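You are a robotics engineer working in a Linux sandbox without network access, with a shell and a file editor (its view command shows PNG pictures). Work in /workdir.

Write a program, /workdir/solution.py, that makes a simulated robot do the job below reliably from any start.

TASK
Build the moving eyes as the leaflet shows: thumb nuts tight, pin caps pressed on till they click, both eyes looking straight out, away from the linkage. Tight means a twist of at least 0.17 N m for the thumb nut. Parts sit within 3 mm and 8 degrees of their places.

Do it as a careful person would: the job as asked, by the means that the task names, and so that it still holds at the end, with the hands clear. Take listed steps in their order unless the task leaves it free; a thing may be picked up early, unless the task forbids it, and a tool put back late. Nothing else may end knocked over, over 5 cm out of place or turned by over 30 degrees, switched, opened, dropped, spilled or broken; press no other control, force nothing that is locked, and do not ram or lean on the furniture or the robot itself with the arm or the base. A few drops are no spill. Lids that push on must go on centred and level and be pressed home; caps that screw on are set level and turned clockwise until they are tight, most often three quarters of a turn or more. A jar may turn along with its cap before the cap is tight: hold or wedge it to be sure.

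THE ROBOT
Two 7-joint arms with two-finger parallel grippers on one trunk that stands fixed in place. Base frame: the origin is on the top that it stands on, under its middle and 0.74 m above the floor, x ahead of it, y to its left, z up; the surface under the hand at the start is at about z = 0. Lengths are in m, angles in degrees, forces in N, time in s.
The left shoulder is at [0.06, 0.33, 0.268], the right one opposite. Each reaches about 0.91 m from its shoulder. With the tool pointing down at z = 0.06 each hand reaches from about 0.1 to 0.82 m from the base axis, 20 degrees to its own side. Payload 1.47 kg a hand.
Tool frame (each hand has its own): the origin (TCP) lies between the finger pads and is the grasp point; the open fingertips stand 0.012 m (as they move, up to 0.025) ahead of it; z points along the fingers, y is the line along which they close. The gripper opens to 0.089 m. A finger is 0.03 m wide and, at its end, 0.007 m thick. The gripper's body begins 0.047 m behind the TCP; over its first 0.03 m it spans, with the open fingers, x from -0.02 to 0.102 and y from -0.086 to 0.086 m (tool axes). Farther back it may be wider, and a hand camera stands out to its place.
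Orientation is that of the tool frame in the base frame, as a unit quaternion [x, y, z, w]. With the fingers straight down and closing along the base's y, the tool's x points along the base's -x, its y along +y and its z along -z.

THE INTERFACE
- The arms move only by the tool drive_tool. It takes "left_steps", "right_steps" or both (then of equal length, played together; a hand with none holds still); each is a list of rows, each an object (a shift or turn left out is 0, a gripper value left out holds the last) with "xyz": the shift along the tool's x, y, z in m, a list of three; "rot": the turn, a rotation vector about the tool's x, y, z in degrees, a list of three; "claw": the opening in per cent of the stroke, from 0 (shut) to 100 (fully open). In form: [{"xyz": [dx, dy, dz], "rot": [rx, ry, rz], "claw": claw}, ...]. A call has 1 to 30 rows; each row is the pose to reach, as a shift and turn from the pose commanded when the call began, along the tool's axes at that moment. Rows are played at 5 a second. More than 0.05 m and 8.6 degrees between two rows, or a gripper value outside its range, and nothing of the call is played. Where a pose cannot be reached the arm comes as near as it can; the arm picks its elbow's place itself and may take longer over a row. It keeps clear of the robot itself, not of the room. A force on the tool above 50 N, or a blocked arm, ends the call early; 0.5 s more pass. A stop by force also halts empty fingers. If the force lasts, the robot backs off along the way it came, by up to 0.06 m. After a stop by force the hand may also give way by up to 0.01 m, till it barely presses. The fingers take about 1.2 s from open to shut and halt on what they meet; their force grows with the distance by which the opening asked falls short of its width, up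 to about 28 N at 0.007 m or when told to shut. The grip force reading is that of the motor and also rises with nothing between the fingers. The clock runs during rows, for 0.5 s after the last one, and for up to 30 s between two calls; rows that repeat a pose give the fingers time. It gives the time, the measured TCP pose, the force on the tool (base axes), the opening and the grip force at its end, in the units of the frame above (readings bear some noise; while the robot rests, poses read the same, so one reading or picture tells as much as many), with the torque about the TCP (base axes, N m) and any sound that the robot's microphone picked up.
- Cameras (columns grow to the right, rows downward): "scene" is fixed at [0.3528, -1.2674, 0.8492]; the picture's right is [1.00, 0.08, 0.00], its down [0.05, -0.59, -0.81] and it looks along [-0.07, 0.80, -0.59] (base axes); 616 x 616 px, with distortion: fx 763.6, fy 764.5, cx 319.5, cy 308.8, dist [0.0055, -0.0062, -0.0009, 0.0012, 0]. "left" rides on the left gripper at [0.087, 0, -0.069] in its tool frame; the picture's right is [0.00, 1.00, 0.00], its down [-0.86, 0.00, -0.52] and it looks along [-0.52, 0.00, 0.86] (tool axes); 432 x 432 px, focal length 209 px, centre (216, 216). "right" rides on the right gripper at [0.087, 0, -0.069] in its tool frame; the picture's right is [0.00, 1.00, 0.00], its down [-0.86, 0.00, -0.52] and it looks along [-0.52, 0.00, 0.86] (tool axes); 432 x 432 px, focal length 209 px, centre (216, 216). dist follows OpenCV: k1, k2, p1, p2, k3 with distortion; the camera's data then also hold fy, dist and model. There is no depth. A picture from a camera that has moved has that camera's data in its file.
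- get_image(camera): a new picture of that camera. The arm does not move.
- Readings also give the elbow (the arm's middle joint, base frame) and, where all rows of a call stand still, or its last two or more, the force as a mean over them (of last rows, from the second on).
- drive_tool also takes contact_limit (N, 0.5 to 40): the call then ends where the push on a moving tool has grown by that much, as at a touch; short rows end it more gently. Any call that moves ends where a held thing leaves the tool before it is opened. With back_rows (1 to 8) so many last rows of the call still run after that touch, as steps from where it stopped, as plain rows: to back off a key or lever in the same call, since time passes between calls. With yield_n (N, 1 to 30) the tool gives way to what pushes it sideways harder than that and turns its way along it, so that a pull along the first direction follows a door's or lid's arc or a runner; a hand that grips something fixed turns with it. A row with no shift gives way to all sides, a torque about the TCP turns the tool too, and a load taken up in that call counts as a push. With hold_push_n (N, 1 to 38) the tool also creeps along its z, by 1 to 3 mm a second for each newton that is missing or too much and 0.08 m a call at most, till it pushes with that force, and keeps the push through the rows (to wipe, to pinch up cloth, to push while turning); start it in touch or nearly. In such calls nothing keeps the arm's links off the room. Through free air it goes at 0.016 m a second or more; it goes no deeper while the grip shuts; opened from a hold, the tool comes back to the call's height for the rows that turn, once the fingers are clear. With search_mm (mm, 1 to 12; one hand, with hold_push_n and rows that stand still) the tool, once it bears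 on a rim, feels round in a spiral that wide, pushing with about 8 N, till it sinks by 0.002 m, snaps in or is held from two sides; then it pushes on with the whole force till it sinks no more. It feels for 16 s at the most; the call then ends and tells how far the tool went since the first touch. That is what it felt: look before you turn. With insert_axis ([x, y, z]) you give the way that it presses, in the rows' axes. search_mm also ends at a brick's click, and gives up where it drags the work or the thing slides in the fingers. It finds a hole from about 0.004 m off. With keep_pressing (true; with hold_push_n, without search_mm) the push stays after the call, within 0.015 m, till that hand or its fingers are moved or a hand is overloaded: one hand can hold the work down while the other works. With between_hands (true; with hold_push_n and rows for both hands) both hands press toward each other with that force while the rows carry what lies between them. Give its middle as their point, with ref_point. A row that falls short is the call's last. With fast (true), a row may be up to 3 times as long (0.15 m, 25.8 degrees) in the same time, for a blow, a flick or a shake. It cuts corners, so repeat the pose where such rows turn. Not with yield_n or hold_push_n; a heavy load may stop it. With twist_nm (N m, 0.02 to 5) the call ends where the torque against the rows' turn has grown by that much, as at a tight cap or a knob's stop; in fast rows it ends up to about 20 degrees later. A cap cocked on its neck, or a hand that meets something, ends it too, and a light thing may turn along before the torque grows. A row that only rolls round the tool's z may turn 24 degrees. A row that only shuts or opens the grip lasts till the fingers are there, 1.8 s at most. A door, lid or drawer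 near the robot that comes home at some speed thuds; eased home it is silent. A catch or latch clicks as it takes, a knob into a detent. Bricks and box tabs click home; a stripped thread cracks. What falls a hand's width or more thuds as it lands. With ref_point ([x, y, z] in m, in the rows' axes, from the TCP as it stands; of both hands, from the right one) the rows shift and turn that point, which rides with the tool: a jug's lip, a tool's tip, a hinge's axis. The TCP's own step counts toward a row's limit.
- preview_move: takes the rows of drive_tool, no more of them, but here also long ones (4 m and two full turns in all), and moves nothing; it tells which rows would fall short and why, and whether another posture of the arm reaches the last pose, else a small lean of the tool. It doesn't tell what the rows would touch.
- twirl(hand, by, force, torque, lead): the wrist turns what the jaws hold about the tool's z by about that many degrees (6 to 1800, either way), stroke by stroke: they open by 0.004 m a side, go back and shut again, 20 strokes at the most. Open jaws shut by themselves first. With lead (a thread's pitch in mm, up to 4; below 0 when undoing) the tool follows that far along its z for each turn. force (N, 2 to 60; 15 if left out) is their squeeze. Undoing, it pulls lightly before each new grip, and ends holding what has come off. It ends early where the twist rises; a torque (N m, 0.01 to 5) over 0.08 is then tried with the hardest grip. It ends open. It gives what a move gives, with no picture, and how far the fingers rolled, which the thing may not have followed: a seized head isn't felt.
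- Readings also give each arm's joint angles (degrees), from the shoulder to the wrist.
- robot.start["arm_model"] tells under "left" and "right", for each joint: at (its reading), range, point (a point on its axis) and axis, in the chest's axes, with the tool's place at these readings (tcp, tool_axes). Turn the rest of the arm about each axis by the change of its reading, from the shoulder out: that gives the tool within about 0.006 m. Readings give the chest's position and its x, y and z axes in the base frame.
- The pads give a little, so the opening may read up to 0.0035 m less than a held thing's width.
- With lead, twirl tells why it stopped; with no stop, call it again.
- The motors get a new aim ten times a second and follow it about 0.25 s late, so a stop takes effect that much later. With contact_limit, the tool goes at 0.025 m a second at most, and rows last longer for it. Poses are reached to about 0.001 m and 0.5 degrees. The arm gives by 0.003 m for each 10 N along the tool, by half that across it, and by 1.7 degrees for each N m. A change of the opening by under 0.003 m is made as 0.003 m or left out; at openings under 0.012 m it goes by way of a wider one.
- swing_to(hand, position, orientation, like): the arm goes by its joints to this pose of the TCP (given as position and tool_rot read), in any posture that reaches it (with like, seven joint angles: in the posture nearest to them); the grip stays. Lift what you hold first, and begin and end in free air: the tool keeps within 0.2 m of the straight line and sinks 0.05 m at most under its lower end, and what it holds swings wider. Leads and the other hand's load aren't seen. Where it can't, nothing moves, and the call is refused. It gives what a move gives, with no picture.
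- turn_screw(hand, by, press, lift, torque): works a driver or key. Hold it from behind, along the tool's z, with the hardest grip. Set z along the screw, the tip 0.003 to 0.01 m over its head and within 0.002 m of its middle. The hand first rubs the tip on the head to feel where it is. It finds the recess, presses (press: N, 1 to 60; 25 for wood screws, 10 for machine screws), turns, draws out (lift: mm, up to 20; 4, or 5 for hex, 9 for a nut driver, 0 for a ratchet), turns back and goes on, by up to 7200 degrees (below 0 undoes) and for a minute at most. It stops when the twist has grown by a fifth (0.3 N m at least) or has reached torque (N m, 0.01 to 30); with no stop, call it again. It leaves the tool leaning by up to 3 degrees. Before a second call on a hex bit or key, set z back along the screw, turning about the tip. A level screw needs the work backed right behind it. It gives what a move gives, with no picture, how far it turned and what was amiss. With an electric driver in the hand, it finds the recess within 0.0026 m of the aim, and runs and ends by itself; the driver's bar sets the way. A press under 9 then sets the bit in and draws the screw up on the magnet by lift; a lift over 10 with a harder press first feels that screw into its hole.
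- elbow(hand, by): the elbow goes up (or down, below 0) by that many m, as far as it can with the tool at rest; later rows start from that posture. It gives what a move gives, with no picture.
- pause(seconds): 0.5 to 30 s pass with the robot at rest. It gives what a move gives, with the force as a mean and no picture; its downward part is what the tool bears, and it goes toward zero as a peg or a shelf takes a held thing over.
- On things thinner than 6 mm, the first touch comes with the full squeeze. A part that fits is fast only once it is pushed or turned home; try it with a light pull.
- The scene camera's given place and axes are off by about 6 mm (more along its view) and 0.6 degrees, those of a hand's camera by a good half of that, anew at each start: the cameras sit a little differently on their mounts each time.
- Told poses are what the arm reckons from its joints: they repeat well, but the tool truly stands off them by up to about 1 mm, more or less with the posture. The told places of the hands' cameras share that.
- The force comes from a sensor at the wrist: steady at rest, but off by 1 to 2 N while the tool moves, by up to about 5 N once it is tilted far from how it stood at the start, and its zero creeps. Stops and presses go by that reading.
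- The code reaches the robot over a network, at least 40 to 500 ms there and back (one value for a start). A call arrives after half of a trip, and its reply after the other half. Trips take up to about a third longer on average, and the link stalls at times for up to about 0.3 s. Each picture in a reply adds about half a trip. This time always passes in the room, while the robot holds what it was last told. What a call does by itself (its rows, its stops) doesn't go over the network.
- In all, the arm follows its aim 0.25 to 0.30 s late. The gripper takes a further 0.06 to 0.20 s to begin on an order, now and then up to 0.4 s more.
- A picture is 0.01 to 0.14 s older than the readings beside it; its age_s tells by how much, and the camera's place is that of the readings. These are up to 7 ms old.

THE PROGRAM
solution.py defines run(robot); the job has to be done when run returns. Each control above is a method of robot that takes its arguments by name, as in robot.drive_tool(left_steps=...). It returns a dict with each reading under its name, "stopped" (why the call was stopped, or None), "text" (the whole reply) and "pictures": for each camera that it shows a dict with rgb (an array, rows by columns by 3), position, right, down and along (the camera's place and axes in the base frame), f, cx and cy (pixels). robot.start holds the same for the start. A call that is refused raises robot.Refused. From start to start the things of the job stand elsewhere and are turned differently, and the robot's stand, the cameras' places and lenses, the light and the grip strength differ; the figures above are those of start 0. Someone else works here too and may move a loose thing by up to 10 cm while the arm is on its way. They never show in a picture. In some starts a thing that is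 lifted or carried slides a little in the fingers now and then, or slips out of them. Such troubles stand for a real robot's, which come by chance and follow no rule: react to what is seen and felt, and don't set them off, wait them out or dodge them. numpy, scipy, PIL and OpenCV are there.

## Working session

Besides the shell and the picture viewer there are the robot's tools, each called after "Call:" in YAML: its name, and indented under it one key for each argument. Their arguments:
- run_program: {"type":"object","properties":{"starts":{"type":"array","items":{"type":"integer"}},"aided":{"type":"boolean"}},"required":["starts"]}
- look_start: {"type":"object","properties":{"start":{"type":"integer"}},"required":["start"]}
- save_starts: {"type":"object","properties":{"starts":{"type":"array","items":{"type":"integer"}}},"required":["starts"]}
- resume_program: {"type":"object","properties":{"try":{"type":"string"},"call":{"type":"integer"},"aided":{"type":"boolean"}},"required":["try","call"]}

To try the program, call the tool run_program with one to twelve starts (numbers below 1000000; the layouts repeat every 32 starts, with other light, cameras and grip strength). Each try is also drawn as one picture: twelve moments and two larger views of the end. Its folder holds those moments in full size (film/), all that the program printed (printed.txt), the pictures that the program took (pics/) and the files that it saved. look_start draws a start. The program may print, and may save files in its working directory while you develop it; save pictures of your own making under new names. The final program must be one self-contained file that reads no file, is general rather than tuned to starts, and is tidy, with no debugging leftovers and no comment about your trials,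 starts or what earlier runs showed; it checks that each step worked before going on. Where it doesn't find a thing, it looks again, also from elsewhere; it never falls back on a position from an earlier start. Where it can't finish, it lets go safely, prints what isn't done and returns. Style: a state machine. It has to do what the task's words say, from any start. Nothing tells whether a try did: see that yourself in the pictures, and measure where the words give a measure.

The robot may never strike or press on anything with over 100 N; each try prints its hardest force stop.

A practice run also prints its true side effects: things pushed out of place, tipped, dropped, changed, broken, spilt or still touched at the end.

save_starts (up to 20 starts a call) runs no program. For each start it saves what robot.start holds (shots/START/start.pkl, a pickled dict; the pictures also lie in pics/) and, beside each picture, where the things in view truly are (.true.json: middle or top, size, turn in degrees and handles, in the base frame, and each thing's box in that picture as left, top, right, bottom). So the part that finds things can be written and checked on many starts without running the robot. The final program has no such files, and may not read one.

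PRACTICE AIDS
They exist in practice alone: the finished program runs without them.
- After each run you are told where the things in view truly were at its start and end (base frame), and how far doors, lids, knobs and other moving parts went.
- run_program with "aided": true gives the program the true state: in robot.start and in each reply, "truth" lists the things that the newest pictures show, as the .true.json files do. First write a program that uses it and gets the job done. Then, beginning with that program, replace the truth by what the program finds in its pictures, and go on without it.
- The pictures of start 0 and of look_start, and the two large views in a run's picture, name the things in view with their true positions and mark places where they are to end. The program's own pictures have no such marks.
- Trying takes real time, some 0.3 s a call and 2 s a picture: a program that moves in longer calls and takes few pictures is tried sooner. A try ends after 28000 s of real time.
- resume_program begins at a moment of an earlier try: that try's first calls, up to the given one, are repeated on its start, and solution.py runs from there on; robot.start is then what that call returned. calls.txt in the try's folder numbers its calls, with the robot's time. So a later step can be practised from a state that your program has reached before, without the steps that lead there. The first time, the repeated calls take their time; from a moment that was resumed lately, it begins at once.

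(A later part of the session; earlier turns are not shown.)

```bash
cd /workdir && cat src/f_room.py src/g_rig.py src/h_motion.py
```

```text
# ---------------------------------------------------------------- the room

BOARD_LEAN = 61.0


def corner_points(views):
    """Points in space at the corners of the first view's picture, by matching in the others."""
    first = views[0]
    grey = first.colour[..., 0]
    rows, columns = np.mgrid[:grey.shape[0], :grey.shape[1]]
    far = first.eye + 0.4 * first.rays(np.dstack([columns, rows])[::4, ::4].reshape(-1, 2))
    free = first.unhidden(far).reshape(grey[::4, ::4].shape).astype(np.uint8)
    free = cv2.erode(cv2.resize(free, grey.shape[::-1], interpolation=cv2.INTER_NEAREST), np.ones((13, 13), np.uint8))
    corners = cv2.goodFeaturesToTrack(grey, 500, 0.003, 5, mask=free, blockSize=5)
    if corners is None:
        return np.zeros((0, 3))
    corners = corners[:, 0]
    patches = corners[:, None] + np.mgrid[-4:5, -4:5].reshape(2, -1).T

    def normalised(values):
        values = values - values.mean(-1, keepdims=True)
        return values / np.sqrt((values ** 2).sum(-1, keepdims=True) + 0.01)

    wanted, rays = normalised(first.sample(grey, patches)), first.rays(patches)
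    depths = 1 / np.linspace(1 / 0.75, 1 / 0.11, 200)
    likeness = np.array([np.min([(wanted * normalised(view.sample(view.colour[..., 0].copy(),
                                                                   view.project(first.eye + depth * rays)))).sum(1)
                                 for view in views[1:]], axis=0) for depth in depths])
    best = likeness.argmax(0)
    rival = np.where(np.abs(np.arange(len(depths))[:, None] - best) > 12, likeness, -1).max(0)
    good = (likeness.max(0) > 0.85) & (likeness.max(0) > rival + 0.1)
    points = first.eye + depths[best, None] * first.rays(corners)
    return points[good & (points[:, 2] > 0.025) & (points[:, 2] < 0.27)]


def leaning_plane(points, yaws, tolerance):
    """The floor frame of the plane that the leaflets lean in (y points behind them), and how many points lie in it."""
    best = None, 0
    for yaw in yaws if len(points) else ():
        behind = carry(flat(yaw=yaw), (0, 1, 0))
        feet = np.sort(points @ behind - points[:, 2] / math.tan(math.radians(BOARD_LEAN)))
        counts = np.searchsorted(feet, feet + 2 * tolerance) - np.arange(len(feet))
        first, count = counts.argmax(), counts.max()
        if count > best[1]:
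            best = flat(*(behind * feet[first:first + count].mean()), yaw=yaw), count
    return best


BOARD_HEIGHT = 305
WALL_BEHIND = 185


def board_shape(start, end):
    """A leaflet from start to end (mm) along its foot, with its stand, in the floor frame."""
    run, rise = BOARD_HEIGHT * math.cos(math.radians(BOARD_LEAN)), BOARD_HEIGHT * math.sin(math.radians(BOARD_LEAN))
    return Shape([Hull([(x, y, z) for x in (start, end) for y, z in ((-2, 0), (run, rise + 2), (run + 3, rise), (run + 3, 0))])])


def wall_shape():
    return Shape([Hull(list(itertools.product((-2000, 2000), (WALL_BEHIND, 1000), (0, 2000))))])


# ---------------------------------------------------------------- the robot

STROKE = 0.089
NOMINAL_MOUNT = pose((0.0867, 0, -0.0694), np.array([[0, 1, 0], unit([-0.856, 0, -0.517]), unit([-0.517, 0, 0.856])]).T)


class Trouble(Exception):
    """A step did not go as planned; the job takes stock and tries again."""


class NoWay(Trouble):
    """A hand cannot be brought to a pose."""

    def __init__(self, hand, goal):
        super().__init__(f"the {hand} hand has no way to {np.round(goal[:3, 3], 3)}")
        self.hand, self.goal = hand, goal


def other(hand):
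    return HANDS[1 - HANDS.index(hand)]


def between(A, B, step=0.04, turn=8.0):
    """Evenly spaced poses from after A to B."""
    shift, vector = difference(A, B)
    count = max(1, math.ceil(np.linalg.norm(shift) / step), math.ceil(np.linalg.norm(vector) / turn))
    return [A @ nudge(np.r_[shift, np.radians(vector)] * k / count) for k in range(1, count + 1)]


class Rig:
    """The robot's controls, in terms of poses in the base frame."""

    def __init__(self, robot):
        self.robot, self.state = robot, robot.start
        chest = pose(robot.start["chest position"], np.array(robot.start["chest axes"]).T)
        self.arms = {hand: Kinematics(robot.start["arm_model"][hand], chest) for hand in HANDS}
        self.mounts = {hand: NOMINAL_MOUNT for hand in HANDS}

    def tool(self, hand):
        return pose(self.state[hand + "_position"], Rotation.from_quat(self.state[hand + "_tool_rot"]).as_matrix())

    def joints(self, hand):
        return np.array(self.state[hand + "_joint angles"], float)

    def width(self, hand):
        return self.state[hand + "_grip_width"]

    def force(self, hand):
        return np.array(self.state[hand + "_ft_force"], float)

    def call(self, control, **arguments):
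        try:
            self.state = getattr(self.robot, control)(**arguments)
        except self.robot.Refused as refusal:
            raise Trouble(f"{control} was refused: {refusal}") from refusal
        return self.state

    def rows(self, hand, poses):
        """Rows for drive_tool, with turns that run on evenly past half a round."""
        tool, rows, last = self.tool(hand), [], np.zeros(3)
        for T in poses:
            shift, turn = difference(tool, T)
            last = min(turn, turn - 360 * unit(turn), key=lambda vector: np.linalg.norm(vector - last))
            rows.append({"xyz": shift.tolist(), "rot": last.tolist()})
        return rows

    def drive(self, hand, rows, **options):
        return self.call("drive_tool", **{hand + "_steps": rows}, **options)

    def follow(self, hand, poses, rest=2):
        """Moves through free air along closely spaced poses and comes to rest at the last."""
        for first in range(0, len(poses), 19):
            part = poses[first:first + 19]
            path = between(self.tool(hand), part[0], 0.048, 8.4) + part[1:]
            rows = self.rows(hand, path + part[-1:] * (rest if first + 19 >= len(poses) else 0))
            reply = self.drive(hand, rows[:30])
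            distance, angle = apart(self.tool(hand), part[-1])
            if reply["stopped"] or distance > 0.012 or angle > 4:
                raise Trouble(f"the {hand} hand did not get there: {reply['stopped'] or 'out of reach'}")

    def line(self, hand, T, step=0.04, rest=2):
        self.follow(hand, between(self.tool(hand), T, step), rest)

    def in_reach(self, hand, poses):
        """Asks the robot whether it could move along these poses from where it stands."""
        keep = np.unique(np.linspace(0, len(poses) - 1, 30).round().astype(int))
        try:
            reply = self.robot.preview_move(**{hand + "_steps": self.rows(hand, [poses[k] for k in keep])})
        except self.robot.Refused:
            return False
        return "fall short" not in reply["text"]

    def grip(self, hand, width):
        return self.drive(hand, [{"claw": float(np.clip(100 * width / STROKE, 0, 100))}])

    def view_of(self, hand, picture):
        axes = Rotation.from_matrix(np.array([picture[name] for name in ("right", "down", "along")]).T).as_matrix()
        tool = pose(self.tool(hand)[:3, 3], axes @ NOMINAL_MOUNT[:3, :3].T)
        return View(picture, hand, tool, self.mounts[hand], self.width(hand), self.spheres(without=hand))

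    def look(self, hand):
        return self.view_of(hand, self.robot.get_image(camera=hand)["pictures"][hand])

    def spheres(self, without):
        """The whole robot as spheres, but for the forearm and gripper of one hand."""
        parts = [POLE, *self.arms[other(without)].spheres(self.joints(other(without))),
                 self.arms[without].spheres(self.joints(without))[0]]
        return tuple(np.concatenate(column) for column in zip(*parts))


# ---------------------------------------------------------------- free-air motion

LAST_JOINT_ROOM = 12
VIA_HEIGHTS = (0.0, 0.09, 0.125, 0.17, 0.24, 0.33)


def joined(*sets):
    """Several sets of spheres as one."""
    return tuple(np.concatenate(column) for column in zip(*sets))


def thinned(corners, step=0.044, turn=8.0):
    """The way through these corners, in as few poses as the limits of a row allow."""
    dense = [T for a, b in zip(corners, corners[1:]) for T in between(a, b, step / 4, turn / 4)]
    poses = [corners[0]]
    for T, after in zip(dense, dense[1:]):
        distance, angle = apart(poses[-1], after)
        if distance > step or angle > turn:
            poses.append(T)
    return poses[1:] + [corners[-1]]


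def hand_gap(T, width, things, load=()):
    """The least gap between a hand at pose T, with the points of its load, and some (shape, pose)s."""
    points = carry(T, np.vstack([hand_points(round(width / MM)), np.reshape(load, (-1, 3))]))
    low, high = points.min(0) - 0.05, points.max(0) + 0.05
    gap = 0.05
    for shape, place in things:
        corners = carry(place, shape.corners)
        if (corners.max(0) > low).all() and (corners.min(0) < high).all():
            near = points[points[:, 2] < corners[:, 2].max() + gap]
            gap = min(gap, shape.distance(carry(inverse(place), near)).min(initial=1.0))
    return gap


class Mover:
    """Plans and drives ways that keep a hand, its load and its arm off what stands around."""

    def __init__(self, rig):
        self.rig = rig
        self.room = []
        self.clutter = []
        self.loads = {hand: np.zeros((0, 3)) for hand in HANDS}

    def standing(self, hand):
        return joined(POLE, *self.rig.arms[hand].spheres(self.rig.joints(hand)))

    def column(self, hand):
        """The parts of an arm that cannot get out of the way, and the camera pole."""
        centres, radii = self.rig.arms[hand].spheres(self.rig.joints(hand))[0]
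        return joined(POLE, (centres[:5], radii[:5]))

    def arm_gap(self, hand, joints, rival):
        """The least gap between an arm and the room, itself and a rival set of spheres."""
        inner, outer = self.rig.arms[hand].spheres(joints)
        gaps = [gap_between((inner[0][:6], inner[1][:6]), (outer[0][3:], outer[1][3:])),
                gap_between(joined(inner, outer), rival)]
        centres, radii = np.vstack([inner[0][6:], outer[0][:6]]), np.r_[inner[1][6:], outer[1][:6]]
        gaps += [(shape.distance(carry(inverse(place), centres)) - radii).min() for shape, place in self.room]
        return min(gaps)

    def ease(self, hand, T):
        """How easily the arm takes a pose: from 1 down to 0, and 0 where it cannot."""
        arm = self.rig.arms[hand]
        joints = arm.solve(T)
        if joints is None:
            return 0.0
        spare = arm.limits[6, 1] - abs(joints[6]) - LAST_JOINT_ROOM
        gap = self.arm_gap(hand, joints, self.column(other(hand)))
        return float(np.clip(min(arm.slack(joints) / 20, spare / 25, gap / 0.04), 0, 1))

    def via(self, hand, T, height, drawn):
        """The pose lifted to a height and, if drawn, brought to an easy distance from the arm's base."""
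        radius, bearing = self.rig.arms[hand].polar(carry(T, (0, 0, -0.25)))
        shift = np.clip(radius, 0.34, 0.52) - radius if drawn else 0.0
        bearing = math.radians(bearing)
        return flat(shift * math.cos(bearing), shift * math.sin(bearing), max(0.0, height - T[2, 3])) @ T

    def sweep(self, hand, first, last, radius):
        """Poses from first to last by an even turn of the joints, at midway that far out if a radius is given."""
        arm = self.rig.arms[hand]
        stations = [arm.track(self.rig.joints(hand), first, steps=20), arm.solve(last)]
        if stations[0] is None or stations[1] is None:
            return None
        if radius:
            halfway = (stations[0] + stations[1]) / 2
            middle = arm.chain(halfway)[0]
            middle[:3, 3] = carry(flat(*arm.shoulder[:2], max(first[2, 3], last[2, 3]), arm.polar(middle[:3, 3])[1]),
                                  (radius, 0, 0))
            stations.insert(1, arm.track(halfway, middle, steps=20))
            if stations[1] is None:
                return None
        poses = []
        for a, b in zip(stations, stations[1:]):
            count = math.ceil(max(abs(b - a)[[0, 2, 6]].sum() / 12, abs(b - a).max() / 6, 1))
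            poses += [arm.chain(a + (b - a) * k / count)[0] for k in range(1, count + 1)]
        return poses

    def ways(self, hand, goal):
        """Yields ways to the goal as lists of poses, the direct and low ones first."""
        start = self.rig.tool(hand)
        distance, angle = apart(start, goal)
        if distance < 0.15 and angle < 100:
            yield between(start, goal)
        lowest = min(start[2, 3], goal[2, 3])
        for height in sorted({max(height, lowest) for height in VIA_HEIGHTS}):
            for drawn, radius, lift in ((False, 0, 0), (False, 0.3, 0), (False, 0.42, 0), (True, 0, 0), (True, 0.3, 0),
                                        (True, 0, 0.07), (True, 0.3, 0.07), (True, 0.42, 0.07)):
                first, last = self.via(hand, start, height, drawn), self.via(hand, goal, height, drawn)
                poses = self.sweep(hand, first, last, radius) if height > lowest or not lift else None
                if poses:
                    up, down = (raised(T, min(lift, via[2, 3] - T[2, 3])) for T, via in ((start, first), (goal, last)))
                    yield thinned([start, up, first, *poses, down, goal])

    def rehearse(self, hand, poses, rival):
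        """The arm's joint angles along a way; None if it is out of reach or comes too near something."""
        arm, course = self.rig.arms[hand], [self.rig.joints(hand)]
        width, load, ends = self.rig.width(hand), self.loads[hand], (self.rig.tool(hand), poses[-1])
        groups = [(things, margin, np.array([hand_gap(T, width, things, load) for T in ends]))
                  for things, margin in ((self.room, 0.022), (self.clutter, 0.015))]
        slack, gap = min(0.0, arm.slack(course[0]) - 1), min(0.0, self.arm_gap(hand, course[0], rival) - 2 * MM)
        for T in poses:
            joints = arm.track(course[-1], T)
            if joints is None or arm.slack(joints) < slack or abs(joints[6]) > arm.limits[6, 1] - 1:
                return None
            away = np.array([apart(T, end)[0] for end in ends])
            if self.arm_gap(hand, joints, rival) < gap or any(
                    hand_gap(T, width, things, load) < min(margin, *(0.7 * gaps + 0.03 * away - MM))
                    for things, margin, gaps in groups):
                return None
            course.append(joints)
        return course

    def travel(self, hand, goal, onward=(), alone=False):
        """Takes the hand through free air to a pose from which it can go onward; unless alone, the other arm makes room."""
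        rival = self.standing(other(hand)) if alone else self.column(other(hand))
        for attempt in range(2):
            tries = 0
            for poses in self.ways(hand, goal):
                course = self.rehearse(hand, poses, rival)
                if course is None:
                    continue
                if (alone or self.make_room(hand, course)) and self.rig.in_reach(hand, [*poses, *onward]):
                    self.rig.follow(hand, poses)
                    self.raise_elbow(hand, 0.07)
                    return
                tries += 1
                if tries > 4:
                    break
            if attempt or not self.raise_elbow(hand, 0.02):
                raise NoWay(hand, [goal, *onward][-1])

    def make_room(self, hand, course):
        """Moves the other arm aside if it stands near this arm's course; tells whether the course is free."""
        swept = joined(*[part for joints in course[::2] + course[-1:] for part in self.rig.arms[hand].spheres(joints)])
        idle, arm = other(hand), self.rig.arms[other(hand)]
        gap = gap_between(joined(*arm.spheres(self.rig.joints(idle))), swept)
        if gap > 0.05:
            return True
        options = []
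        for T, spheres in self.waiting_poses(idle):
            room = gap_between(spheres, swept)
            if room > max(gap + 0.015, 0.01):
                options.append((min(room, 0.15) + 0.2 * min(abs(T[1, 3]), 0.55) - 0.1 * T[0, 3], T))
        for _, T in sorted(options, key=lambda option: -option[0])[:4]:
            try:
                self.travel(idle, T, alone=True)
                return True
            except NoWay:
                continue
        return gap > 0.005

    def waiting_poses(self, hand):
        """Yields folded, high poses of an arm, from facing inward round to where the room stops it."""
        arm, side = self.rig.arms[hand], 1 if hand == "left" else -1
        for height in (0.36, 0.52):
            for bearing in side * np.arange(-60, 101, 15):
                T = flat(*arm.shoulder[:2], 0, bearing) @ downward(0.29, 0, height, 180)
                joints = arm.solve(T)
                if hand_gap(T, STROKE, self.room) < 0.03 or self.arm_gap(hand, joints, POLE) < 0.005:
                    if side * bearing > -40:
                        break
                else:
                    yield T, joined(*arm.spheres(joints))

    def raise_elbow(self, hand, allowed):
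        """Brings an elbow that has drifted aside by more than allowed back upright; tells whether it did."""
        arm = self.rig.arms[hand]
        upright = arm.solve(self.rig.tool(hand))
        if upright is None:
            return False
        if np.linalg.norm(arm.chain(upright)[1][3] - arm.chain(self.rig.joints(hand))[1][3]) < allowed:
            return False
        try:
            self.rig.call("elbow", hand=hand, by=0.25)
        except Trouble:
            return False
        return True
```

```bash
cd /workdir && cat src/i_find.py src/j_table.py src/k_bench.py
```

```text
# ---------------------------------------------------------------- finding the plate

ON_TABLE = spread(4, 4, 0.01, 0.01, 0.01, 5)


def table_grid(step, x0=-0.1, x1=0.9, y0=-0.7, y1=0.7, z=0.0):
    """Points over the table as an array of rows (y), columns (x) and coordinates."""
    x, y = np.meshgrid(np.arange(x0, x1, step), np.arange(y0, y1, step))
    return np.dstack([x, y, np.full_like(x, z)])


def visible_share(view, T, room=()):
    """How much of the plate at pose T lies in a view's open part."""
    points = carry(T, table_grid(0.02, -0.11, 0.115, -0.08, 0.085, PLATE_TOP * MM).reshape(-1, 3))
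    seen = view.unhidden(points, room) & (view.sample(view.blocked.astype(np.uint8), view.project(points)) == 0)
    return seen.mean()


def plate_guesses(view, room):
    """The poses at which the outline of the plate's top best matches a view."""
    step = 4 * MM
    grid = table_grid(step, z=PLATE_TOP * MM)
    pixels = view.project(grid)
    hidden = np.any([view.blocked] + [view.cover(*thing) for thing in room], axis=0)
    usable = view.inside(pixels) & (view.sample(hidden.astype(np.uint8), pixels) == 0)
    usable &= np.linalg.norm(grid - view.eye, axis=2) < 0.65
    colour = view.sample(cv2.GaussianBlur(view.colour, (0, 0), 0.8), pixels)
    dx, dy = (cv2.Sobel(colour, cv2.CV_32F, k, 1 - k, scale=1 / 8) for k in (1, 0))
    scale = ~grown(~usable, 1) / ((dx * dx + dy * dy).sum(2) + EDGE_CONTRAST ** 2)
    fields = [cv2.GaussianBlur((part.sum(2) * scale).astype(np.float32), (0, 0), 0.8) for part in (dx * dx - dy * dy, 2 * dx * dy)]
    outline = mark(level(rectangle(-112.5, 112.5, -86.5, 86.5), 0))
    guesses = []
    for yaw in range(0, 180, 3):
        cells = np.round(carry(flat(yaw=yaw), outline[:, :3]) / step).astype(int) + 37
        angles = 2 * (np.arctan2(outline[:, 4], outline[:, 3]) + math.radians(yaw + 90))
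        scores = 0
        for field, values in zip(fields, (np.cos(angles), np.sin(angles))):
            kernel = np.zeros((75, 75), np.float32)
            np.add.at(kernel, (cells[:, 1], cells[:, 0]), values)
            scores = scores + cv2.filter2D(field, -1, kernel, borderType=cv2.BORDER_CONSTANT)
        peak = np.unravel_index(scores.argmax(), scores.shape)
        guesses.append((scores[peak], flat(*grid[peak][:2], 0, yaw)))
    chosen = []
    for _, T in sorted(guesses, key=lambda guess: -guess[0]):
        if len(chosen) < 3 and all(apart(T, U)[0] > 0.02 or apart(T, U)[1] > 12 for U in chosen):
            chosen.append(T)
    return chosen


def find_plate(view, room, fitted=()):
    """The plate's pose from one view, or None; the fitted parts are given in its frame."""
    best, score = None, 0.55
    for guess, turn in itertools.product(plate_guesses(view, room), (0, 180)):
        if visible_share(view, guess, room) > 0.55:
            T = guess @ turned(z=turn)
            others = [*room, *((part.kind.shape, T @ part.pose) for part in fitted)]
            T, _ = sweep([view], PLATE, T, 6 * MM, 2 * MM, (-2, 0, 2), others)
            T, support = fit([view], PLATE, T, spread(4, 4, 3, 0.3, 0.3, 3), others)
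            if support > score:
                best, score = flat(*T[:2, 3], 0, yaw_of(T)), support
    return best


def plate_in(view, plate, room):
    """The plate's pose as one view has it, whose camera may sit a centimetre off its told place."""
    back = unit(view.eye - plate[:3, 3])
    guesses = [sweep([view], PLATE, pose(depth * MM * back) @ plate, 12 * MM, 1.5 * MM, (-1, 1), room) for depth in range(-15, 16, 5)]
    return fit([view], PLATE, max(guesses, key=lambda guess: guess[1])[0], spread(5, 5, 5, 0.5, 0.5, 3), room)[0]


def calibrate(views, plate, room):
    """The camera's mount and the plate's pose that fit views from several sides; with the least support."""
    sigma = np.r_[spread(20, 20, 0.01, 0.01, 0.01, 5), spread(4, 4, 7, 0.3, 0.3, 0.25)]
    seen, step = [plate_in(view, plate, room) for view in views], np.zeros(12)

    def misfit(step):
        moved = [view.tool @ NOMINAL_MOUNT @ nudge(step[6:]) @ inverse(view.camera) @ T for view, T in zip(views, seen)]
        errors = [step_between(plate @ nudge(step[:6]), T) / spread(0.4, 0.4, 0.4, 0.15, 0.15, 0.15) for T in moved]
        return np.concatenate(errors + [step / sigma])

    for _ in range(3):
        step = least_squares(misfit, step, x_scale=sigma, loss="soft_l1", f_scale=2).x
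        for view in views:
            view.mount = NOMINAL_MOUNT @ nudge(step[6:])
        seen, supports = zip(*(fit([view], PLATE, plate @ nudge(step[:6]), spread(3, 3, 3, 0.5, 0.5, 1), room) for view in views))
    plate = plate @ nudge(step[:6])
    return views[0].mount, flat(*plate[:2, 3], 0, yaw_of(plate)), min(supports)


# ---------------------------------------------------------------- the bare table and what stands on it

def pixel_grid(view):
    rows, columns = np.mgrid[:view.rgb.shape[0], :view.rgb.shape[1]]
    return np.dstack([columns, rows])


def in_front(view, floor):
    """A mask of the pixels that show the table's level, before the leaflets and not far off."""
    ground = view.on_level(pixel_grid(view), 0.0)
    behind = carry(inverse(floor), ground)[..., 1]
    return (behind < -0.02) & (behind > -0.5) & (np.linalg.norm(ground - view.eye, axis=2) < 0.7) & ~view.blocked


def table_tint(views, floor):
    """The commonest tint before the leaflets, as a camera renders it."""
    tints = np.vstack([cv2.GaussianBlur(view.colour, (0, 0), 2)[in_front(view, floor)][:, 1:] for view in views])
    counts, *ticks = np.histogram2d(*tints.T, bins=100, range=[(-0.25, 0.25)] * 2)
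    peak = np.unravel_index(ndimage.gaussian_filter(counts, 1).argmax(), counts.shape)
    return np.median(tints[np.linalg.norm(tints - [ticks[0][peak[0]], ticks[1][peak[1]]], axis=1) < 0.015], axis=0)


def smooth_table(view, tint, floor, hidden):
    """A mask of the wide, smooth stretches that have the table's tint."""
    slope = np.sqrt(cv2.GaussianBlur(view.slopes[..., 2], (0, 0), 0.7))
    likely = (np.linalg.norm(cv2.GaussianBlur(view.colour, (0, 0), 1.2)[..., 1:] - tint, axis=2) < 0.04) & ~hidden
    front = in_front(view, floor) & likely
    if not front.any():
        return front
    smooth = likely & (slope < 0.012 + 1.6 * np.median(slope[front]))
    labels, count = ndimage.label(grown(~grown(~smooth, 1), 1))
    areas = np.bincount(labels[front], minlength=count + 1) * (view.eye[2] / view.f) ** 2
    areas[0] = 0
    return (areas > 0.003)[labels]


class Scene:
    """A view split into the bare table and the patches that stand out from it."""

    def __init__(self, view, tint, floor, hidden):
        self.view, self.hidden = view, hidden
        smooth = smooth_table(view, tint, floor, hidden)
        weighted = np.dstack([view.colour, np.ones(smooth.shape)]).astype(np.float32) * smooth[..., None]
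        spread_out = sum(weight * cv2.GaussianBlur(weighted, (0, 0), size) for size, weight in ((4, 1), (20, 0.01)))
        self.contrast = view.colour - spread_out[..., :3] / np.maximum(spread_out[..., 3:], 1e-9)
        alike = np.linalg.norm(self.contrast * [1, 1.6, 1.6], axis=2) < 0.13
        self.table = ndimage.binary_propagation(smooth, mask=smooth | (alike & grown(smooth, 5) & ~hidden))

    def patches(self):
        """Yields a mask for each patch of a part's size that lies mostly amid the table."""
        rest = ndimage.binary_fill_holes(~self.table & ~self.hidden)
        labels, _ = ndimage.label(grown(~grown(~rest, 1), 1))
        for label, window in enumerate(ndimage.find_objects(labels), 1):
            rows, columns = np.nonzero(labels[window] == label)
            points = self.view.on_level(np.c_[columns + window[1].start, rows + window[0].start], 0.008)
            if len(points) > 20 and 0.009 < np.ptp(points, axis=0).max() < 0.135:
                mask = labels == label
                if self.table[grown(mask, 4) & ~grown(mask, 2)].mean() > 0.45:
                    yield mask, points


def foot_line(views, tints, floor):
    """The floor frame, refined by where the bare table ends at the leaflets."""
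    rims = []
    for view in views:
        scene = Scene(view, tints[view.hand], floor, view.blocked)
        points = view.on_level(pixel_grid(view)[grown(scene.table, 1) & ~scene.table & ~view.blocked], 0.0)
        rims.append(points[(abs(carry(inverse(floor), points)[:, 1]) < 0.03) & (np.linalg.norm(points - view.eye, axis=1) < 0.6)])
    refined, count = leaning_plane(np.vstack(rims), yaw_of(floor) + np.arange(-4, 4.1, 0.2), 1.5 * MM)
    return refined if count > 150 else floor


# ---------------------------------------------------------------- telling the parts

@dataclasses.dataclass(eq=False)
class Part:
    """A part as it was seen."""
    kind: Kind
    pose: np.ndarray
    merit: float = 1.0      # how well its model matched, from 0 to 1
    range: float = 0.0      # how far it was from the camera

    @property
    def trust(self):
        return self.merit - 0.6 * self.range


def paint_misfit(kind, contrast):
    """How far a colour, given against the table's, lies from a kind's paint; a glint bleaches metal."""
    paint, (darkest, lightest) = np.array(kind.paint[:2]), kind.paint[2:]
    glint = contrast[0] > 0.3 and kind in (NUT, STRAP)
    share = np.clip(contrast[1:] @ paint / (paint @ paint + 1e-9), 0.0 if glint else 0.4, 1.5)
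    return max(np.linalg.norm(contrast[1:] - share * paint), 0.5 * (darkest - contrast[0]), 0.5 * (contrast[0] - lightest))


def toward_iris(view, T, others=()):
    """An eyeball's pose, turned about its own axis to where the picture shows the green iris."""
    ball = EYE.shape.solids[0]
    around, up = np.meshgrid(np.radians(np.arange(0, 360, 3)), np.radians(np.arange(-30, 80, 3)))
    normals = np.dstack([np.cos(up) * np.cos(around), np.cos(up) * np.sin(around), np.sin(up)]).reshape(-1, 3)
    points = carry(T, ball.centre + ball.radius * normals)
    sight = view.eye - points
    facing = (normals @ T[:3, :3].T * sight).sum(1) / np.linalg.norm(sight, axis=1)
    weights = np.cos(up).ravel() * facing * (facing > 0.2) * view.unhidden(points, others)
    if not weights.any():
        return T
    colour = view.sample(view.colour, view.project(points))
    colour = colour - np.median(colour[weights > 0], axis=0)
    iris = np.clip(np.maximum(-colour[:, 1] / 0.08, -colour[:, 0] - 0.3), 0, 1) - 0.4
    turns = np.arange(0, 360, 2)
    gazes = np.c_[np.cos(np.radians(turns)), np.sin(np.radians(turns)), np.zeros(len(turns))]
    scores = (gazes @ normals.T > 0.85) @ (weights * iris) - 0.01 * gazes @ unit(carry(inverse(T), view.eye))
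    return T @ turned(z=turns[scores.argmax()])


def recognise(scene, mask, points):
    """The part that best explains a patch, or None."""
    view, best = scene.view, None
    _, sides, heading = cv2.minAreaRect((points[:, :2] / MM).astype(np.float32))
    heading += 90 * (sides[1] > sides[0])
    for kind in KINDS:
        length = np.ptp(kind.shape.corners[:, 0]) / MM
        if paint_misfit(kind, scene.contrast[mask].mean(0)) > 0.075 or not 0.6 * length < max(sides) < 1.2 * length + 28:
            continue
        middle = view.on_level([columns.mean(), rows.mean()], 0.4 * kind.height)
        turns = (0,) if kind.round else (-9, -4, 0, 4, 9, 171, 176, 180, 184, 189)[:10 // len(kind.like)]
        T, _ = sweep([view], kind.shape, flat(*middle[:2], 0, heading), 7.5 * MM, 1.5 * MM, turns)
        T, support = fit([view], kind.shape, T, ON_TABLE)
        if kind is CRANK:
            T, support = fit([view], kind.shape, sweep([view], kind.shape, T, MM, 0.5 * MM, range(0, 360, 8))[0], ON_TABLE)
        elif kind is EYE:
            T, support = fit([view], kind.shape, toward_iris(view, T), ON_TABLE)
        cover = view.cover(kind.shape, T)
        overlap = (cover & mask).sum() / ((cover & ~scene.hidden) | mask).sum()
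        merit = support * overlap * (cover & ~scene.hidden).sum() / max(cover.sum(), 1)
        if best is None or merit > best.merit:
            best = Part(kind, flat(*T[:2, 3], 0, yaw_of(T)), merit, np.linalg.norm(view.eye - T[:3, 3]))
    return best


# ---------------------------------------------------------------- what is known of the bench

class Relief:
    """How high unknown things may stand on the table, carved down by each picture. It serves as a shape."""
    STEP = 0.01

    def __init__(self, floor, feet):
        self.cells = table_grid(self.STEP, -0.2, 0.95, -0.85, 0.85)
        self.levels = np.arange(0, 0.235, self.STEP)
        self.corners = np.array([self.cells[0, 0], self.cells[-1, -1] + UP * self.levels[-1]])
        self.bare = np.zeros(self.cells.shape[:2], bool)
        self.clear = np.zeros((len(self.levels),) + self.bare.shape, bool)
        self.clear[0] = carry(inverse(floor), self.cells)[..., 1] > -0.015
        for foot in feet:
            self.clear[0] |= np.linalg.norm(self.cells[..., :2] - foot[:2], axis=2) < 0.095
        self.field = None

    def carve(self, view, table, known):
        """Clears the space through which the view sees the table or things of known shape."""
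        unknown = grown(~grown(table | known, 1), 1)
        passed = grown(~grown(unknown, 6), 6)
        pixels = view.project(self.cells)
        self.bare |= view.inside(pixels) & (view.sample(table.astype(np.uint8), pixels) > 0)
        for clear, z in zip(self.clear, self.levels):
            pixels = view.project(self.cells + UP * z)
            clear |= view.inside(pixels) & (view.sample(passed.astype(np.uint8), pixels) > 0)
        self.field = None

    def distance(self, points):
        """How far each point lies from anything unknown."""
        if self.field is None:
            free = np.logical_or.accumulate(self.clear, axis=0)
            self.field = (ndimage.distance_transform_edt(np.pad(free, ((0, 6), (0, 0), (0, 0)), constant_values=True)) - 0.7) * self.STEP
        return ndimage.map_coordinates(self.field, ((points - self.cells[0, 0]) / self.STEP).T[::-1], order=1, mode="nearest")


class Bench:
    """The leaflets, the plate, the parts fitted to it and those that lie loose."""

    def __init__(self, floor, tints, feet):
        self.floor, self.tints = floor, tints
        self.relief = Relief(floor, feet)
        self.along = np.arange(-1.5, 1.5, 4 * MM)
        self.gaps = np.zeros((8, len(self.along)), bool)
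        self.room = self.fixtures()
        self.plate = None
        self.fitted = {}
        self.loose = []

    def fixtures(self):
        """The wall, the pole's foot and the leaflets; these stand wherever the table was not seen through their plane."""
        labels, _ = ndimage.label(self.gaps.sum(0) < 2)
        runs = [self.along[window] / MM for window, in ndimage.find_objects(labels)]
        boards = [board_shape(run[0] - 3, run[-1] + 3) for run in runs if run[-1] - run[0] > 100]
        return [(shape, self.floor) for shape in boards + [wall_shape()]] + [POLE_FOOT]

    def assembly(self, but=None):
        """The plate and the fitted parts as (shape, pose)s."""
        if self.plate is None:
            return []
        return [(PLATE, self.plate)] + [(part.kind.shape, self.plate @ part.pose)
                                        for name, part in self.fitted.items() if name != but]

    def top(self):
        """The height of the plate with what is fitted to it."""
        return max(carry(T, shape.corners)[:, 2].max() for shape, T in self.assembly())

    def around(self, but=None):
        """All that stands on the table but the leaflets and the assembly."""
        return [(self.relief, np.eye(4))] + [(part.kind.shape, part.pose) for part in self.loose if part is not but]

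    def clutter(self):
        """All that a hand has to pass over, with a block for the assembly."""
        block = [] if self.plate is None else [(Shape([box(-113, 113, -87, 87, 0, self.top() / MM)]), self.plate)]
        return self.around() + block

    def seat(self, step):
        """A step's place in the plate's frame, as the parts that bear it were last seen."""
        frames = [self.fitted[name].pose if name in self.fitted else np.eye(4) for name, _, _ in step.points]
        points = np.array([carry(T, (x * MM, y * MM, 0))[:2] for T, (_, x, y) in zip(frames, step.points)])
        dx, dy = points[-1] - points[0]
        yaw = math.degrees(math.atan2(dy, dx)) if len(points) > 1 else yaw_of(frames[0])
        return flat(*points.mean(0), step.z * MM, yaw + step.turn)

    def take_in(self, view, held=()):
        """Updates the loose parts, the relief and the leaflets' ends from a view; returns the parts that it shows."""
        known = np.any([np.zeros_like(view.blocked)] + [view.cover(*thing, 4) for thing in self.assembly()], axis=0)
        blocked = np.any([view.blocked] + [view.cover(*thing, 6) for thing in held], axis=0)
        scene = Scene(view, self.tints[view.hand], self.floor, known | blocked)
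        for part in list(self.loose):
            cover = view.cover(part.kind.shape, part.pose)
            if cover.sum() > 60 and scene.table[cover].mean() > 0.5:
                self.loose.remove(part)
        shown = [recognise(scene, *patch) for patch in scene.patches()]
        shown = [self.note(part) for part in shown if part and part.merit > 0.36 and part.range < 0.62]
        for part in self.loose:
            known |= view.cover(part.kind.shape, part.pose, 3)
        self.relief.carve(view, scene.table, known & ~blocked)
        heights = np.linspace(0.015, 0.12, len(self.gaps))[:, None]
        plane = np.dstack(np.broadcast_arrays(self.along, heights / math.tan(math.radians(BOARD_LEAN)), heights))
        pixels = view.project(carry(self.floor, plane))
        self.gaps |= view.inside(pixels) & (view.sample(scene.table.astype(np.uint8), pixels) > 0)
        self.room = self.fixtures()
        return shown

    def note(self, seen):
        """Enters a sighting, unless a better one of that spot is known; returns the entry that stands."""
        rivals = [part for part in self.loose if part.kind.shape.distance(
            carry(inverse(part.pose), [seen.pose[:3, 3] + UP * 4 * MM]))[0] < 0.008 or apart(part.pose, seen.pose)[0] < 0.018]
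        best = max(rivals, key=lambda part: part.trust, default=None)
        if best and best.trust > seen.trust and not (seen.merit > 0.5 and seen.range < 0.26):
            return best
        self.loose = [part for part in self.loose if part not in rivals] + [seen]
        return seen

    def follow_plate(self, views, held=()):
        """Measures the plate anew, also where it has been moved; tells whether it was seen."""
        for moved in (False, True):
            guess = find_plate(views[-1], [*self.room, *held], self.fitted.values()) if moved else self.plate
            if guess is None:
                break
            guess = flat(*guess[:2, 3], 0, yaw_of(guess))
            others = [*self.room, *held, *((part.kind.shape, guess @ part.pose) for part in self.fitted.values())]
            T, _ = sweep(views, PLATE, guess, 4 * MM, MM, (-1, 0, 1), others)
            T, support = fit(views, PLATE, T, spread(3, 3, 0.7, 0.15, 0.15, 2), others)
            if support > 0.5:
                self.plate = T
                return True
        return False

    def follow_part(self, name, views, held=()):
        """Measures a fitted part anew, within the play that it has; returns the share of its edges found."""
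        part = self.fitted[name]
        others = [*self.assembly(but=name), *held]
        sigma = spread(0.8, 0.8, 0.01, 0.01, 0.01, 0.01 if part.kind.like is ANY_TURN else 3)
        T, support = fit(views, part.kind.shape, self.plate @ part.pose, sigma, others)
        if support > 0.4:
            part.pose = inverse(self.plate) @ T
        return support
```

```bash
cd /workdir && cat src/l_plan.py
```

```text
# ---------------------------------------------------------------- choosing grasps and viewpoints

PICK_OPENING, RELEASE_OPENING, SQUEEZE = 12 * MM, 8 * MM, 8 * MM
APPROACH_HEIGHT = 0.075
MOST_LEAN_AT_SEAT = 22
LEANS = ((0,), (12, -12, 22, -22), (33, -33, 45, -45))
SKEWS = (0, 20, -20)


def grasp_pose(kind, hold, turn, lean):
    """The tool's pose in a part's frame. At turn 0 the camera is on its -x side; leaning pads take it near their low corner."""
    from_corner = 14 - 0.3 * abs(lean)
    tips = max(kind.tips * (abs(lean) <= MOST_LEAN_AT_SEAT), 1.8 + from_corner * abs(math.sin(math.radians(lean))))
    aside = (16 - from_corner) * np.sign(lean)
    return downward(hold * MM, 0, tips * MM, turn) @ turned(y=lean) @ flat(aside * MM, 0, -finger_reach(kind.width * MM))


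def finger_gap(T, width, things):
    """The least gap between a hand and some (shape, pose)s, also where a pin points at a finger's face."""
    fingers = finger_shape(round(width / MM))
    pins = [fingers.distance(carry(inverse(T) @ place, shape.corners)).min()
            for shape, place in things if isinstance(shape, Shape)]
    return min([hand_gap(T, width, things)] + pins)


@dataclasses.dataclass(eq=False)
class Move:
    """How a part is taken, and how it is turned at its place or on which free spot it is set down."""
    score: float
    part: Part
    hand: str
    hold: float
    turn: float
    lean: float
    skew: float = 0.0       # the fingers come down askew by so much and turn the part as they shut
    seat_turn: float = 0.0
    spot: np.ndarray = None

    @property
    def grasp(self):
        return grasp_pose(self.part.kind, self.hold, self.turn, self.lean)

    @property
    def pick(self):
        """The tool's pose in the base frame as the fingers begin to shut."""
        return self.part.pose @ grasp_pose(self.part.kind, self.hold, self.turn + self.skew, self.lean)

    @property
    def opening(self):
        return (self.part.kind.width + 0.7 * abs(self.skew)) * MM + PICK_OPENING


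class Planner:
    """Chooses the hand, the grasp and, where one grasp cannot do both ends, a spot to change it."""

    def __init__(self, mover, bench):
        self.mover, self.bench = mover, bench
        self.failures = []

    def prospect(self, hand, T):
        """From 1 down to 0 at a pose in which this hand has already failed."""
        gaps = [apart(T, U) for failed, U in self.failures if failed == hand]
        return math.prod(1 - math.exp(-(distance / 0.04) ** 2 - (angle / 40) ** 2) for distance, angle in gaps)

    def comfort(self, hand, T, width, things, wanted):
        """How well a hand fits in at a pose that it comes down to: from 1 down to 0, and 0 where it does not."""
        above = raised(T, APPROACH_HEIGHT)
        checks = (lambda: (hand_gap(T, width, self.bench.room) - MM) / 0.02, lambda: self.mover.ease(hand, T),
                  lambda: (finger_gap(T, width, things) - 0.5 * MM) / wanted, lambda: self.mover.ease(hand, above),
                  lambda: (min(hand_gap(U, width, self.bench.room) for U in between(T, above, 0.04)) - MM) / 0.02)
        least = 1.0
        for check in checks:
            least = min(least, check())
            if least <= 0:
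                return 0.0
        return least * self.prospect(hand, T)

    def at_table(self, move):
        """The comfort of taking a part where it lies."""
        return self.comfort(move.hand, move.pick, move.opening, self.bench.around(but=move.part) + self.bench.assembly(), 0.01)

    def at_seat(self, move, seat):
        """The comfort of fitting a part; a nut needs room for the strokes of the wrist as well."""
        kind = move.part.kind
        T = raised(seat, (min(kind.proud, 2) + 3.5) * MM) @ turned(z=move.seat_turn) @ move.grasp
        if abs(move.lean) > MOST_LEAN_AT_SEAT * (kind is not NUT) or move.hold not in kind.holds:
            return 0.0
        if kind is EYE and abs(wrap(move.turn - 180)) > 60:
            return 0.0
        if kind is NUT:
            return self.stroke(move.hand, T)[0]
        return self.comfort(move.hand, T, kind.width * MM + RELEASE_OPENING, self.bench.around(but=move.part) + self.bench.assembly(), 0.003)

    def stroke(self, hand, T):
        """The comfort and the length in degrees of the best stroke that the wrist can make round a nut from a pose."""
        options, least = [(0.0, 60)], 1.0
        for roll in range(0, 151, 30):
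            least = min(least, self.comfort(hand, T @ turned(z=roll), NUT.width * MM + PICK_OPENING, self.bench.around(), 0.003))
            if least <= 0:
                break
            if roll >= 60:
                options.append((least * roll / 150, roll))
        return max(options)

    def grasps(self, part, leans, awkward=False):
        """The moves by which a part can be taken, the best first; if awkward, also askew or by its ends."""
        kind, moves = part.kind, []
        turns, holds, skews = range(0, 360, 15 if kind.round else 180), kind.holds, SKEWS[:1]
        if awkward and not kind.round:
            end = round(kind.shape.corners[:, 0].max() / MM) - 15
            holds, skews = (*holds, end, -end), SKEWS
        for hand, *style in itertools.product(HANDS, holds, turns, leans, skews):
            move = Move(0.0, part, hand, *style)
            move.score = self.at_table(move) * (1 - abs(move.lean) / 60) * (1 - abs(move.skew) / 40)
            if move.score > 0.02:
                moves.append(move)
        return sorted(moves, key=lambda move: -move.score)

    def direct(self, grasps, seat, known):
        """The best of these grasps that also fits the part, or None; known keeps the comforts at the seat."""
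        best = None
        for grasp, seat_turn in ((grasp, turn) for grasp in grasps for turn in grasp.part.kind.like):
            if best and grasp.score < best.score:
                break
            move = dataclasses.replace(grasp, seat_turn=seat_turn)
            key = move.hand, move.lean, move.hold * (-1 if seat_turn == 180 else 1), (move.turn + seat_turn) % 360
            if key not in known:
                known[key] = self.at_seat(move, seat)
            move.score = min(move.score, known[key]) * (1 - self.awkwardness(move, seat))
            if known[key] > 0.03 and (best is None or move.score > best.score):
                best = move
        return best

    def awkwardness(self, move, seat):
        """A small cost for a wrist that is far turned, and for an iris that looks away from the camera."""
        shoulder = self.mover.rig.arms[move.hand]
        rolls = [wrap(yaw_of(T @ move.grasp) - shoulder.polar(T[:3, 3])[1])
                 for T in (move.part.pose, seat @ turned(z=move.seat_turn))]
        rolls = [wrap(roll - 180) for roll in rolls]
        cost = (abs(rolls[0]) + abs(rolls[1]) + abs(rolls[0] - rolls[1])) / 4000
        return cost + (abs(wrap(move.turn - 180)) / 300 if move.part.kind is EYE else 0.0)

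    def free_spots(self, hands, near):
        """Bare spots with room around them that these hands reach well, the best first."""
        bench, cells = self.bench, self.bench.relief.cells[::2, ::2]
        bare = ndimage.distance_transform_edt(bench.relief.bare)[::2, ::2] * Relief.STEP
        cells, bare = cells[bare > 0.03], bare[bare > 0.03]
        room = np.min([shape.distance(carry(inverse(T), cells + UP * 5 * MM)) for shape, T in bench.clutter() + bench.room], axis=0)
        reach = np.min([0.24 - abs(np.linalg.norm(cells[:, :2] - self.mover.rig.arms[hand].shoulder[:2], axis=1) - 0.47)
                        for hand in hands], axis=0)
        scores = np.minimum(np.minimum(room, bare + 0.02), np.minimum(reach + 0.02, 0.085)) - 0.05 * np.linalg.norm(cells - near, axis=1)
        spots = []
        for cell in cells[np.argsort(-np.where((room > 0.035) & (reach > 0), scores, -1))][:((room > 0.035) & (reach > 0)).sum()]:
            if len(spots) < 6 and all(np.linalg.norm(cell - spot) > 0.07 for spot in spots):
                spots.append(cell)
        return spots

    def set_down(self, move, spot, yaw):
        """The move that leaves the part on a spot, scored by how well it goes there."""
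        place = flat(*spot[:2], 0, yaw)
        things = self.bench.clutter() + self.bench.room
        outline = carry(place, move.part.kind.shape.corners) + UP * 5 * MM
        gap = min(shape.distance(carry(inverse(T), outline)).min() for shape, T in things if T is not move.part.pose)
        comfort = self.comfort(move.hand, place @ move.grasp, move.opening, self.bench.around(but=move.part) + self.bench.assembly(), 0.01)
        return dataclasses.replace(move, spot=place, score=min(move.score, comfort, gap / 0.025))

    def relay(self, grasps, seat, known, leans):
        """The best move that sets a part down where a second grasp can fit it, or None."""
        firsts = [move for hand in HANDS for move in [move for move in grasps if move.hand == hand][:1]]
        best = None
        for first, hands in ((first, {first.hand, hand}) for first in firsts for hand in HANDS):
            for spot in self.free_spots(hands, first.part.pose[:3, 3])[:3]:
                for move in sorted((self.set_down(first, spot, yaw) for yaw in range(0, 360, 30)), key=lambda move: -move.score):
                    if move.score < (1.15 * best.score if best else 0.02):
                        break
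                    there = dataclasses.replace(first.part, pose=move.spot)
                    onward = self.direct(self.grasps(there, leans), seat, known)
                    if onward and (best is None or min(move.score, onward.score) > best.score):
                        best = dataclasses.replace(move, score=min(move.score, onward.score))
                    if first.part.kind.like is ANY_TURN:
                        break
                if best and best.score > 0.7 * first.score:
                    return best
        return best

    def choose(self, step):
        """The best move toward a step, or None. Plain grasps are weighed first, and awkward ones only at need."""
        seat, known = self.bench.plate @ self.bench.seat(step), {}
        parts = sorted((part for part in self.bench.loose if part.kind is step.kind), key=lambda part: -part.trust)
        grasps, moves = {part: [] for part in parts}, []
        for leans in LEANS[:2]:
            for part in parts:
                grasps[part] = sorted(grasps[part] + self.grasps(part, leans), key=lambda move: -move.score)
                moves += filter(None, [self.direct(grasps[part], seat, known)])
                if any(move.score > 0.45 and move.part.merit > 0.5 for move in moves):
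                    return max(moves, key=lambda move: move.score + move.part.trust)
        for part in parts:
            if not grasps[part] or grasps[part][0].score < 0.4:
                grasps[part] = self.grasps(part, sum(LEANS, ()), awkward=True)
                moves += filter(None, [self.direct(grasps[part], seat, known)])
            relay = self.relay(grasps[part], seat, known, LEANS[0]) or self.relay(grasps[part], seat, known, LEANS[1])
            if relay:
                moves.append(dataclasses.replace(relay, score=0.6 * relay.score))
        return max(moves, key=lambda move: move.score, default=None)


class Scout:
    """Chooses where a camera should look next: at what was seen least, and where a part went missing."""

    def __init__(self, mover, bench):
        self.mover, self.bench = mover, bench
        cells = table_grid(0.03, -0.02, 0.86, -0.72, 0.72).reshape(-1, 3)
        behind = carry(inverse(bench.floor), cells)[:, 1]
        reach = np.min([np.linalg.norm(cells[:, :2] - arm.shoulder[:2], axis=1) for arm in mover.rig.arms.values()], axis=0)
        self.cells = cells[(behind < 0.09) & (behind > -0.55) & (reach > 0.09) & (reach < 0.78)]
        self.wanted = np.ones(len(self.cells))
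        self.stations = [station for hand in HANDS for station in self.stations_of(hand)]

    def in_sight(self, camera, spheres):
        """Which cells lie well within the picture from a camera pose, near and not behind the spheres."""
        x, y, z = carry(inverse(camera), self.cells).T
        across, down = abs(x) / np.maximum(z, 1e-3), y / np.maximum(z, 1e-3)
        rays = self.cells - camera[:3, 3]
        distances, offsets = np.linalg.norm(rays, axis=1), spheres[0] - camera[:3, 3]
        along = rays / distances[:, None] @ offsets.T
        behind = ((offsets ** 2).sum(1) - along ** 2 < (spheres[1] + 0.01) ** 2) & (along > 0) & (along < distances[:, None])
        framed = (across < 0.92) & (down > -0.92) & ((down < 0.15) | ((down < 0.55) & (across < 0.3)))
        return framed & (distances < 0.5) & ~behind.any(1)

    def stations_of(self, hand):
        """Yields (hand, pose, cells in sight) for high poses all over an arm's reach."""
        arm = self.mover.rig.arms[hand]
        for radius, bearing, roll in itertools.product((0.3, 0.43, 0.56), range(-90, 91, 20), (45, 110, 180, 250, 315)):
            T = flat(*arm.shoulder[:2], 0, bearing) @ downward(radius, 0, 0.29, roll)
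            if hand_gap(T, STROKE, self.bench.room) > 0.025 and self.mover.ease(hand, T) > 0.4:
                spheres = joined(self.mover.column(other(hand)), arm.spheres(arm.solve(T))[0])
                yield hand, T, self.in_sight(T @ NOMINAL_MOUNT, spheres)

    def note(self, view):
        seen = self.in_sight(view.camera, view.robot)
        seen[seen] = view.unhidden(self.cells[seen], self.bench.room + self.bench.assembly())
        self.wanted[seen] *= 0.01

    def doubt(self, point, radius):
        """Asks for new looks around a point."""
        self.wanted = np.maximum(self.wanted, 3 * np.exp(-(np.linalg.norm(self.cells[:, :2] - point[:2], axis=1) / radius) ** 2))

    def next_station(self, least=0.0):
        """Takes the most telling station off the list; None if none would show so many wanted cells."""
        weights = self.wanted * ~np.any([shape.distance(carry(inverse(T), self.cells + UP * MM)) < 0
                                         for shape, T in self.bench.room + self.bench.assembly()[:1]], axis=0)
        if self.bench.plate is not None:
            weights = weights * np.clip((0.75 - np.linalg.norm(self.cells - self.bench.plate[:3, 3], axis=1)) / 0.25, 0.02, 1)
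        gains = [weights[seen].sum() for _, _, seen in self.stations]
        if not gains or max(gains) <= least:
            return None
        hand, T, seen = self.stations.pop(int(np.argmax(gains)))
        self.wanted[seen] *= 0.6
        return hand, T
```

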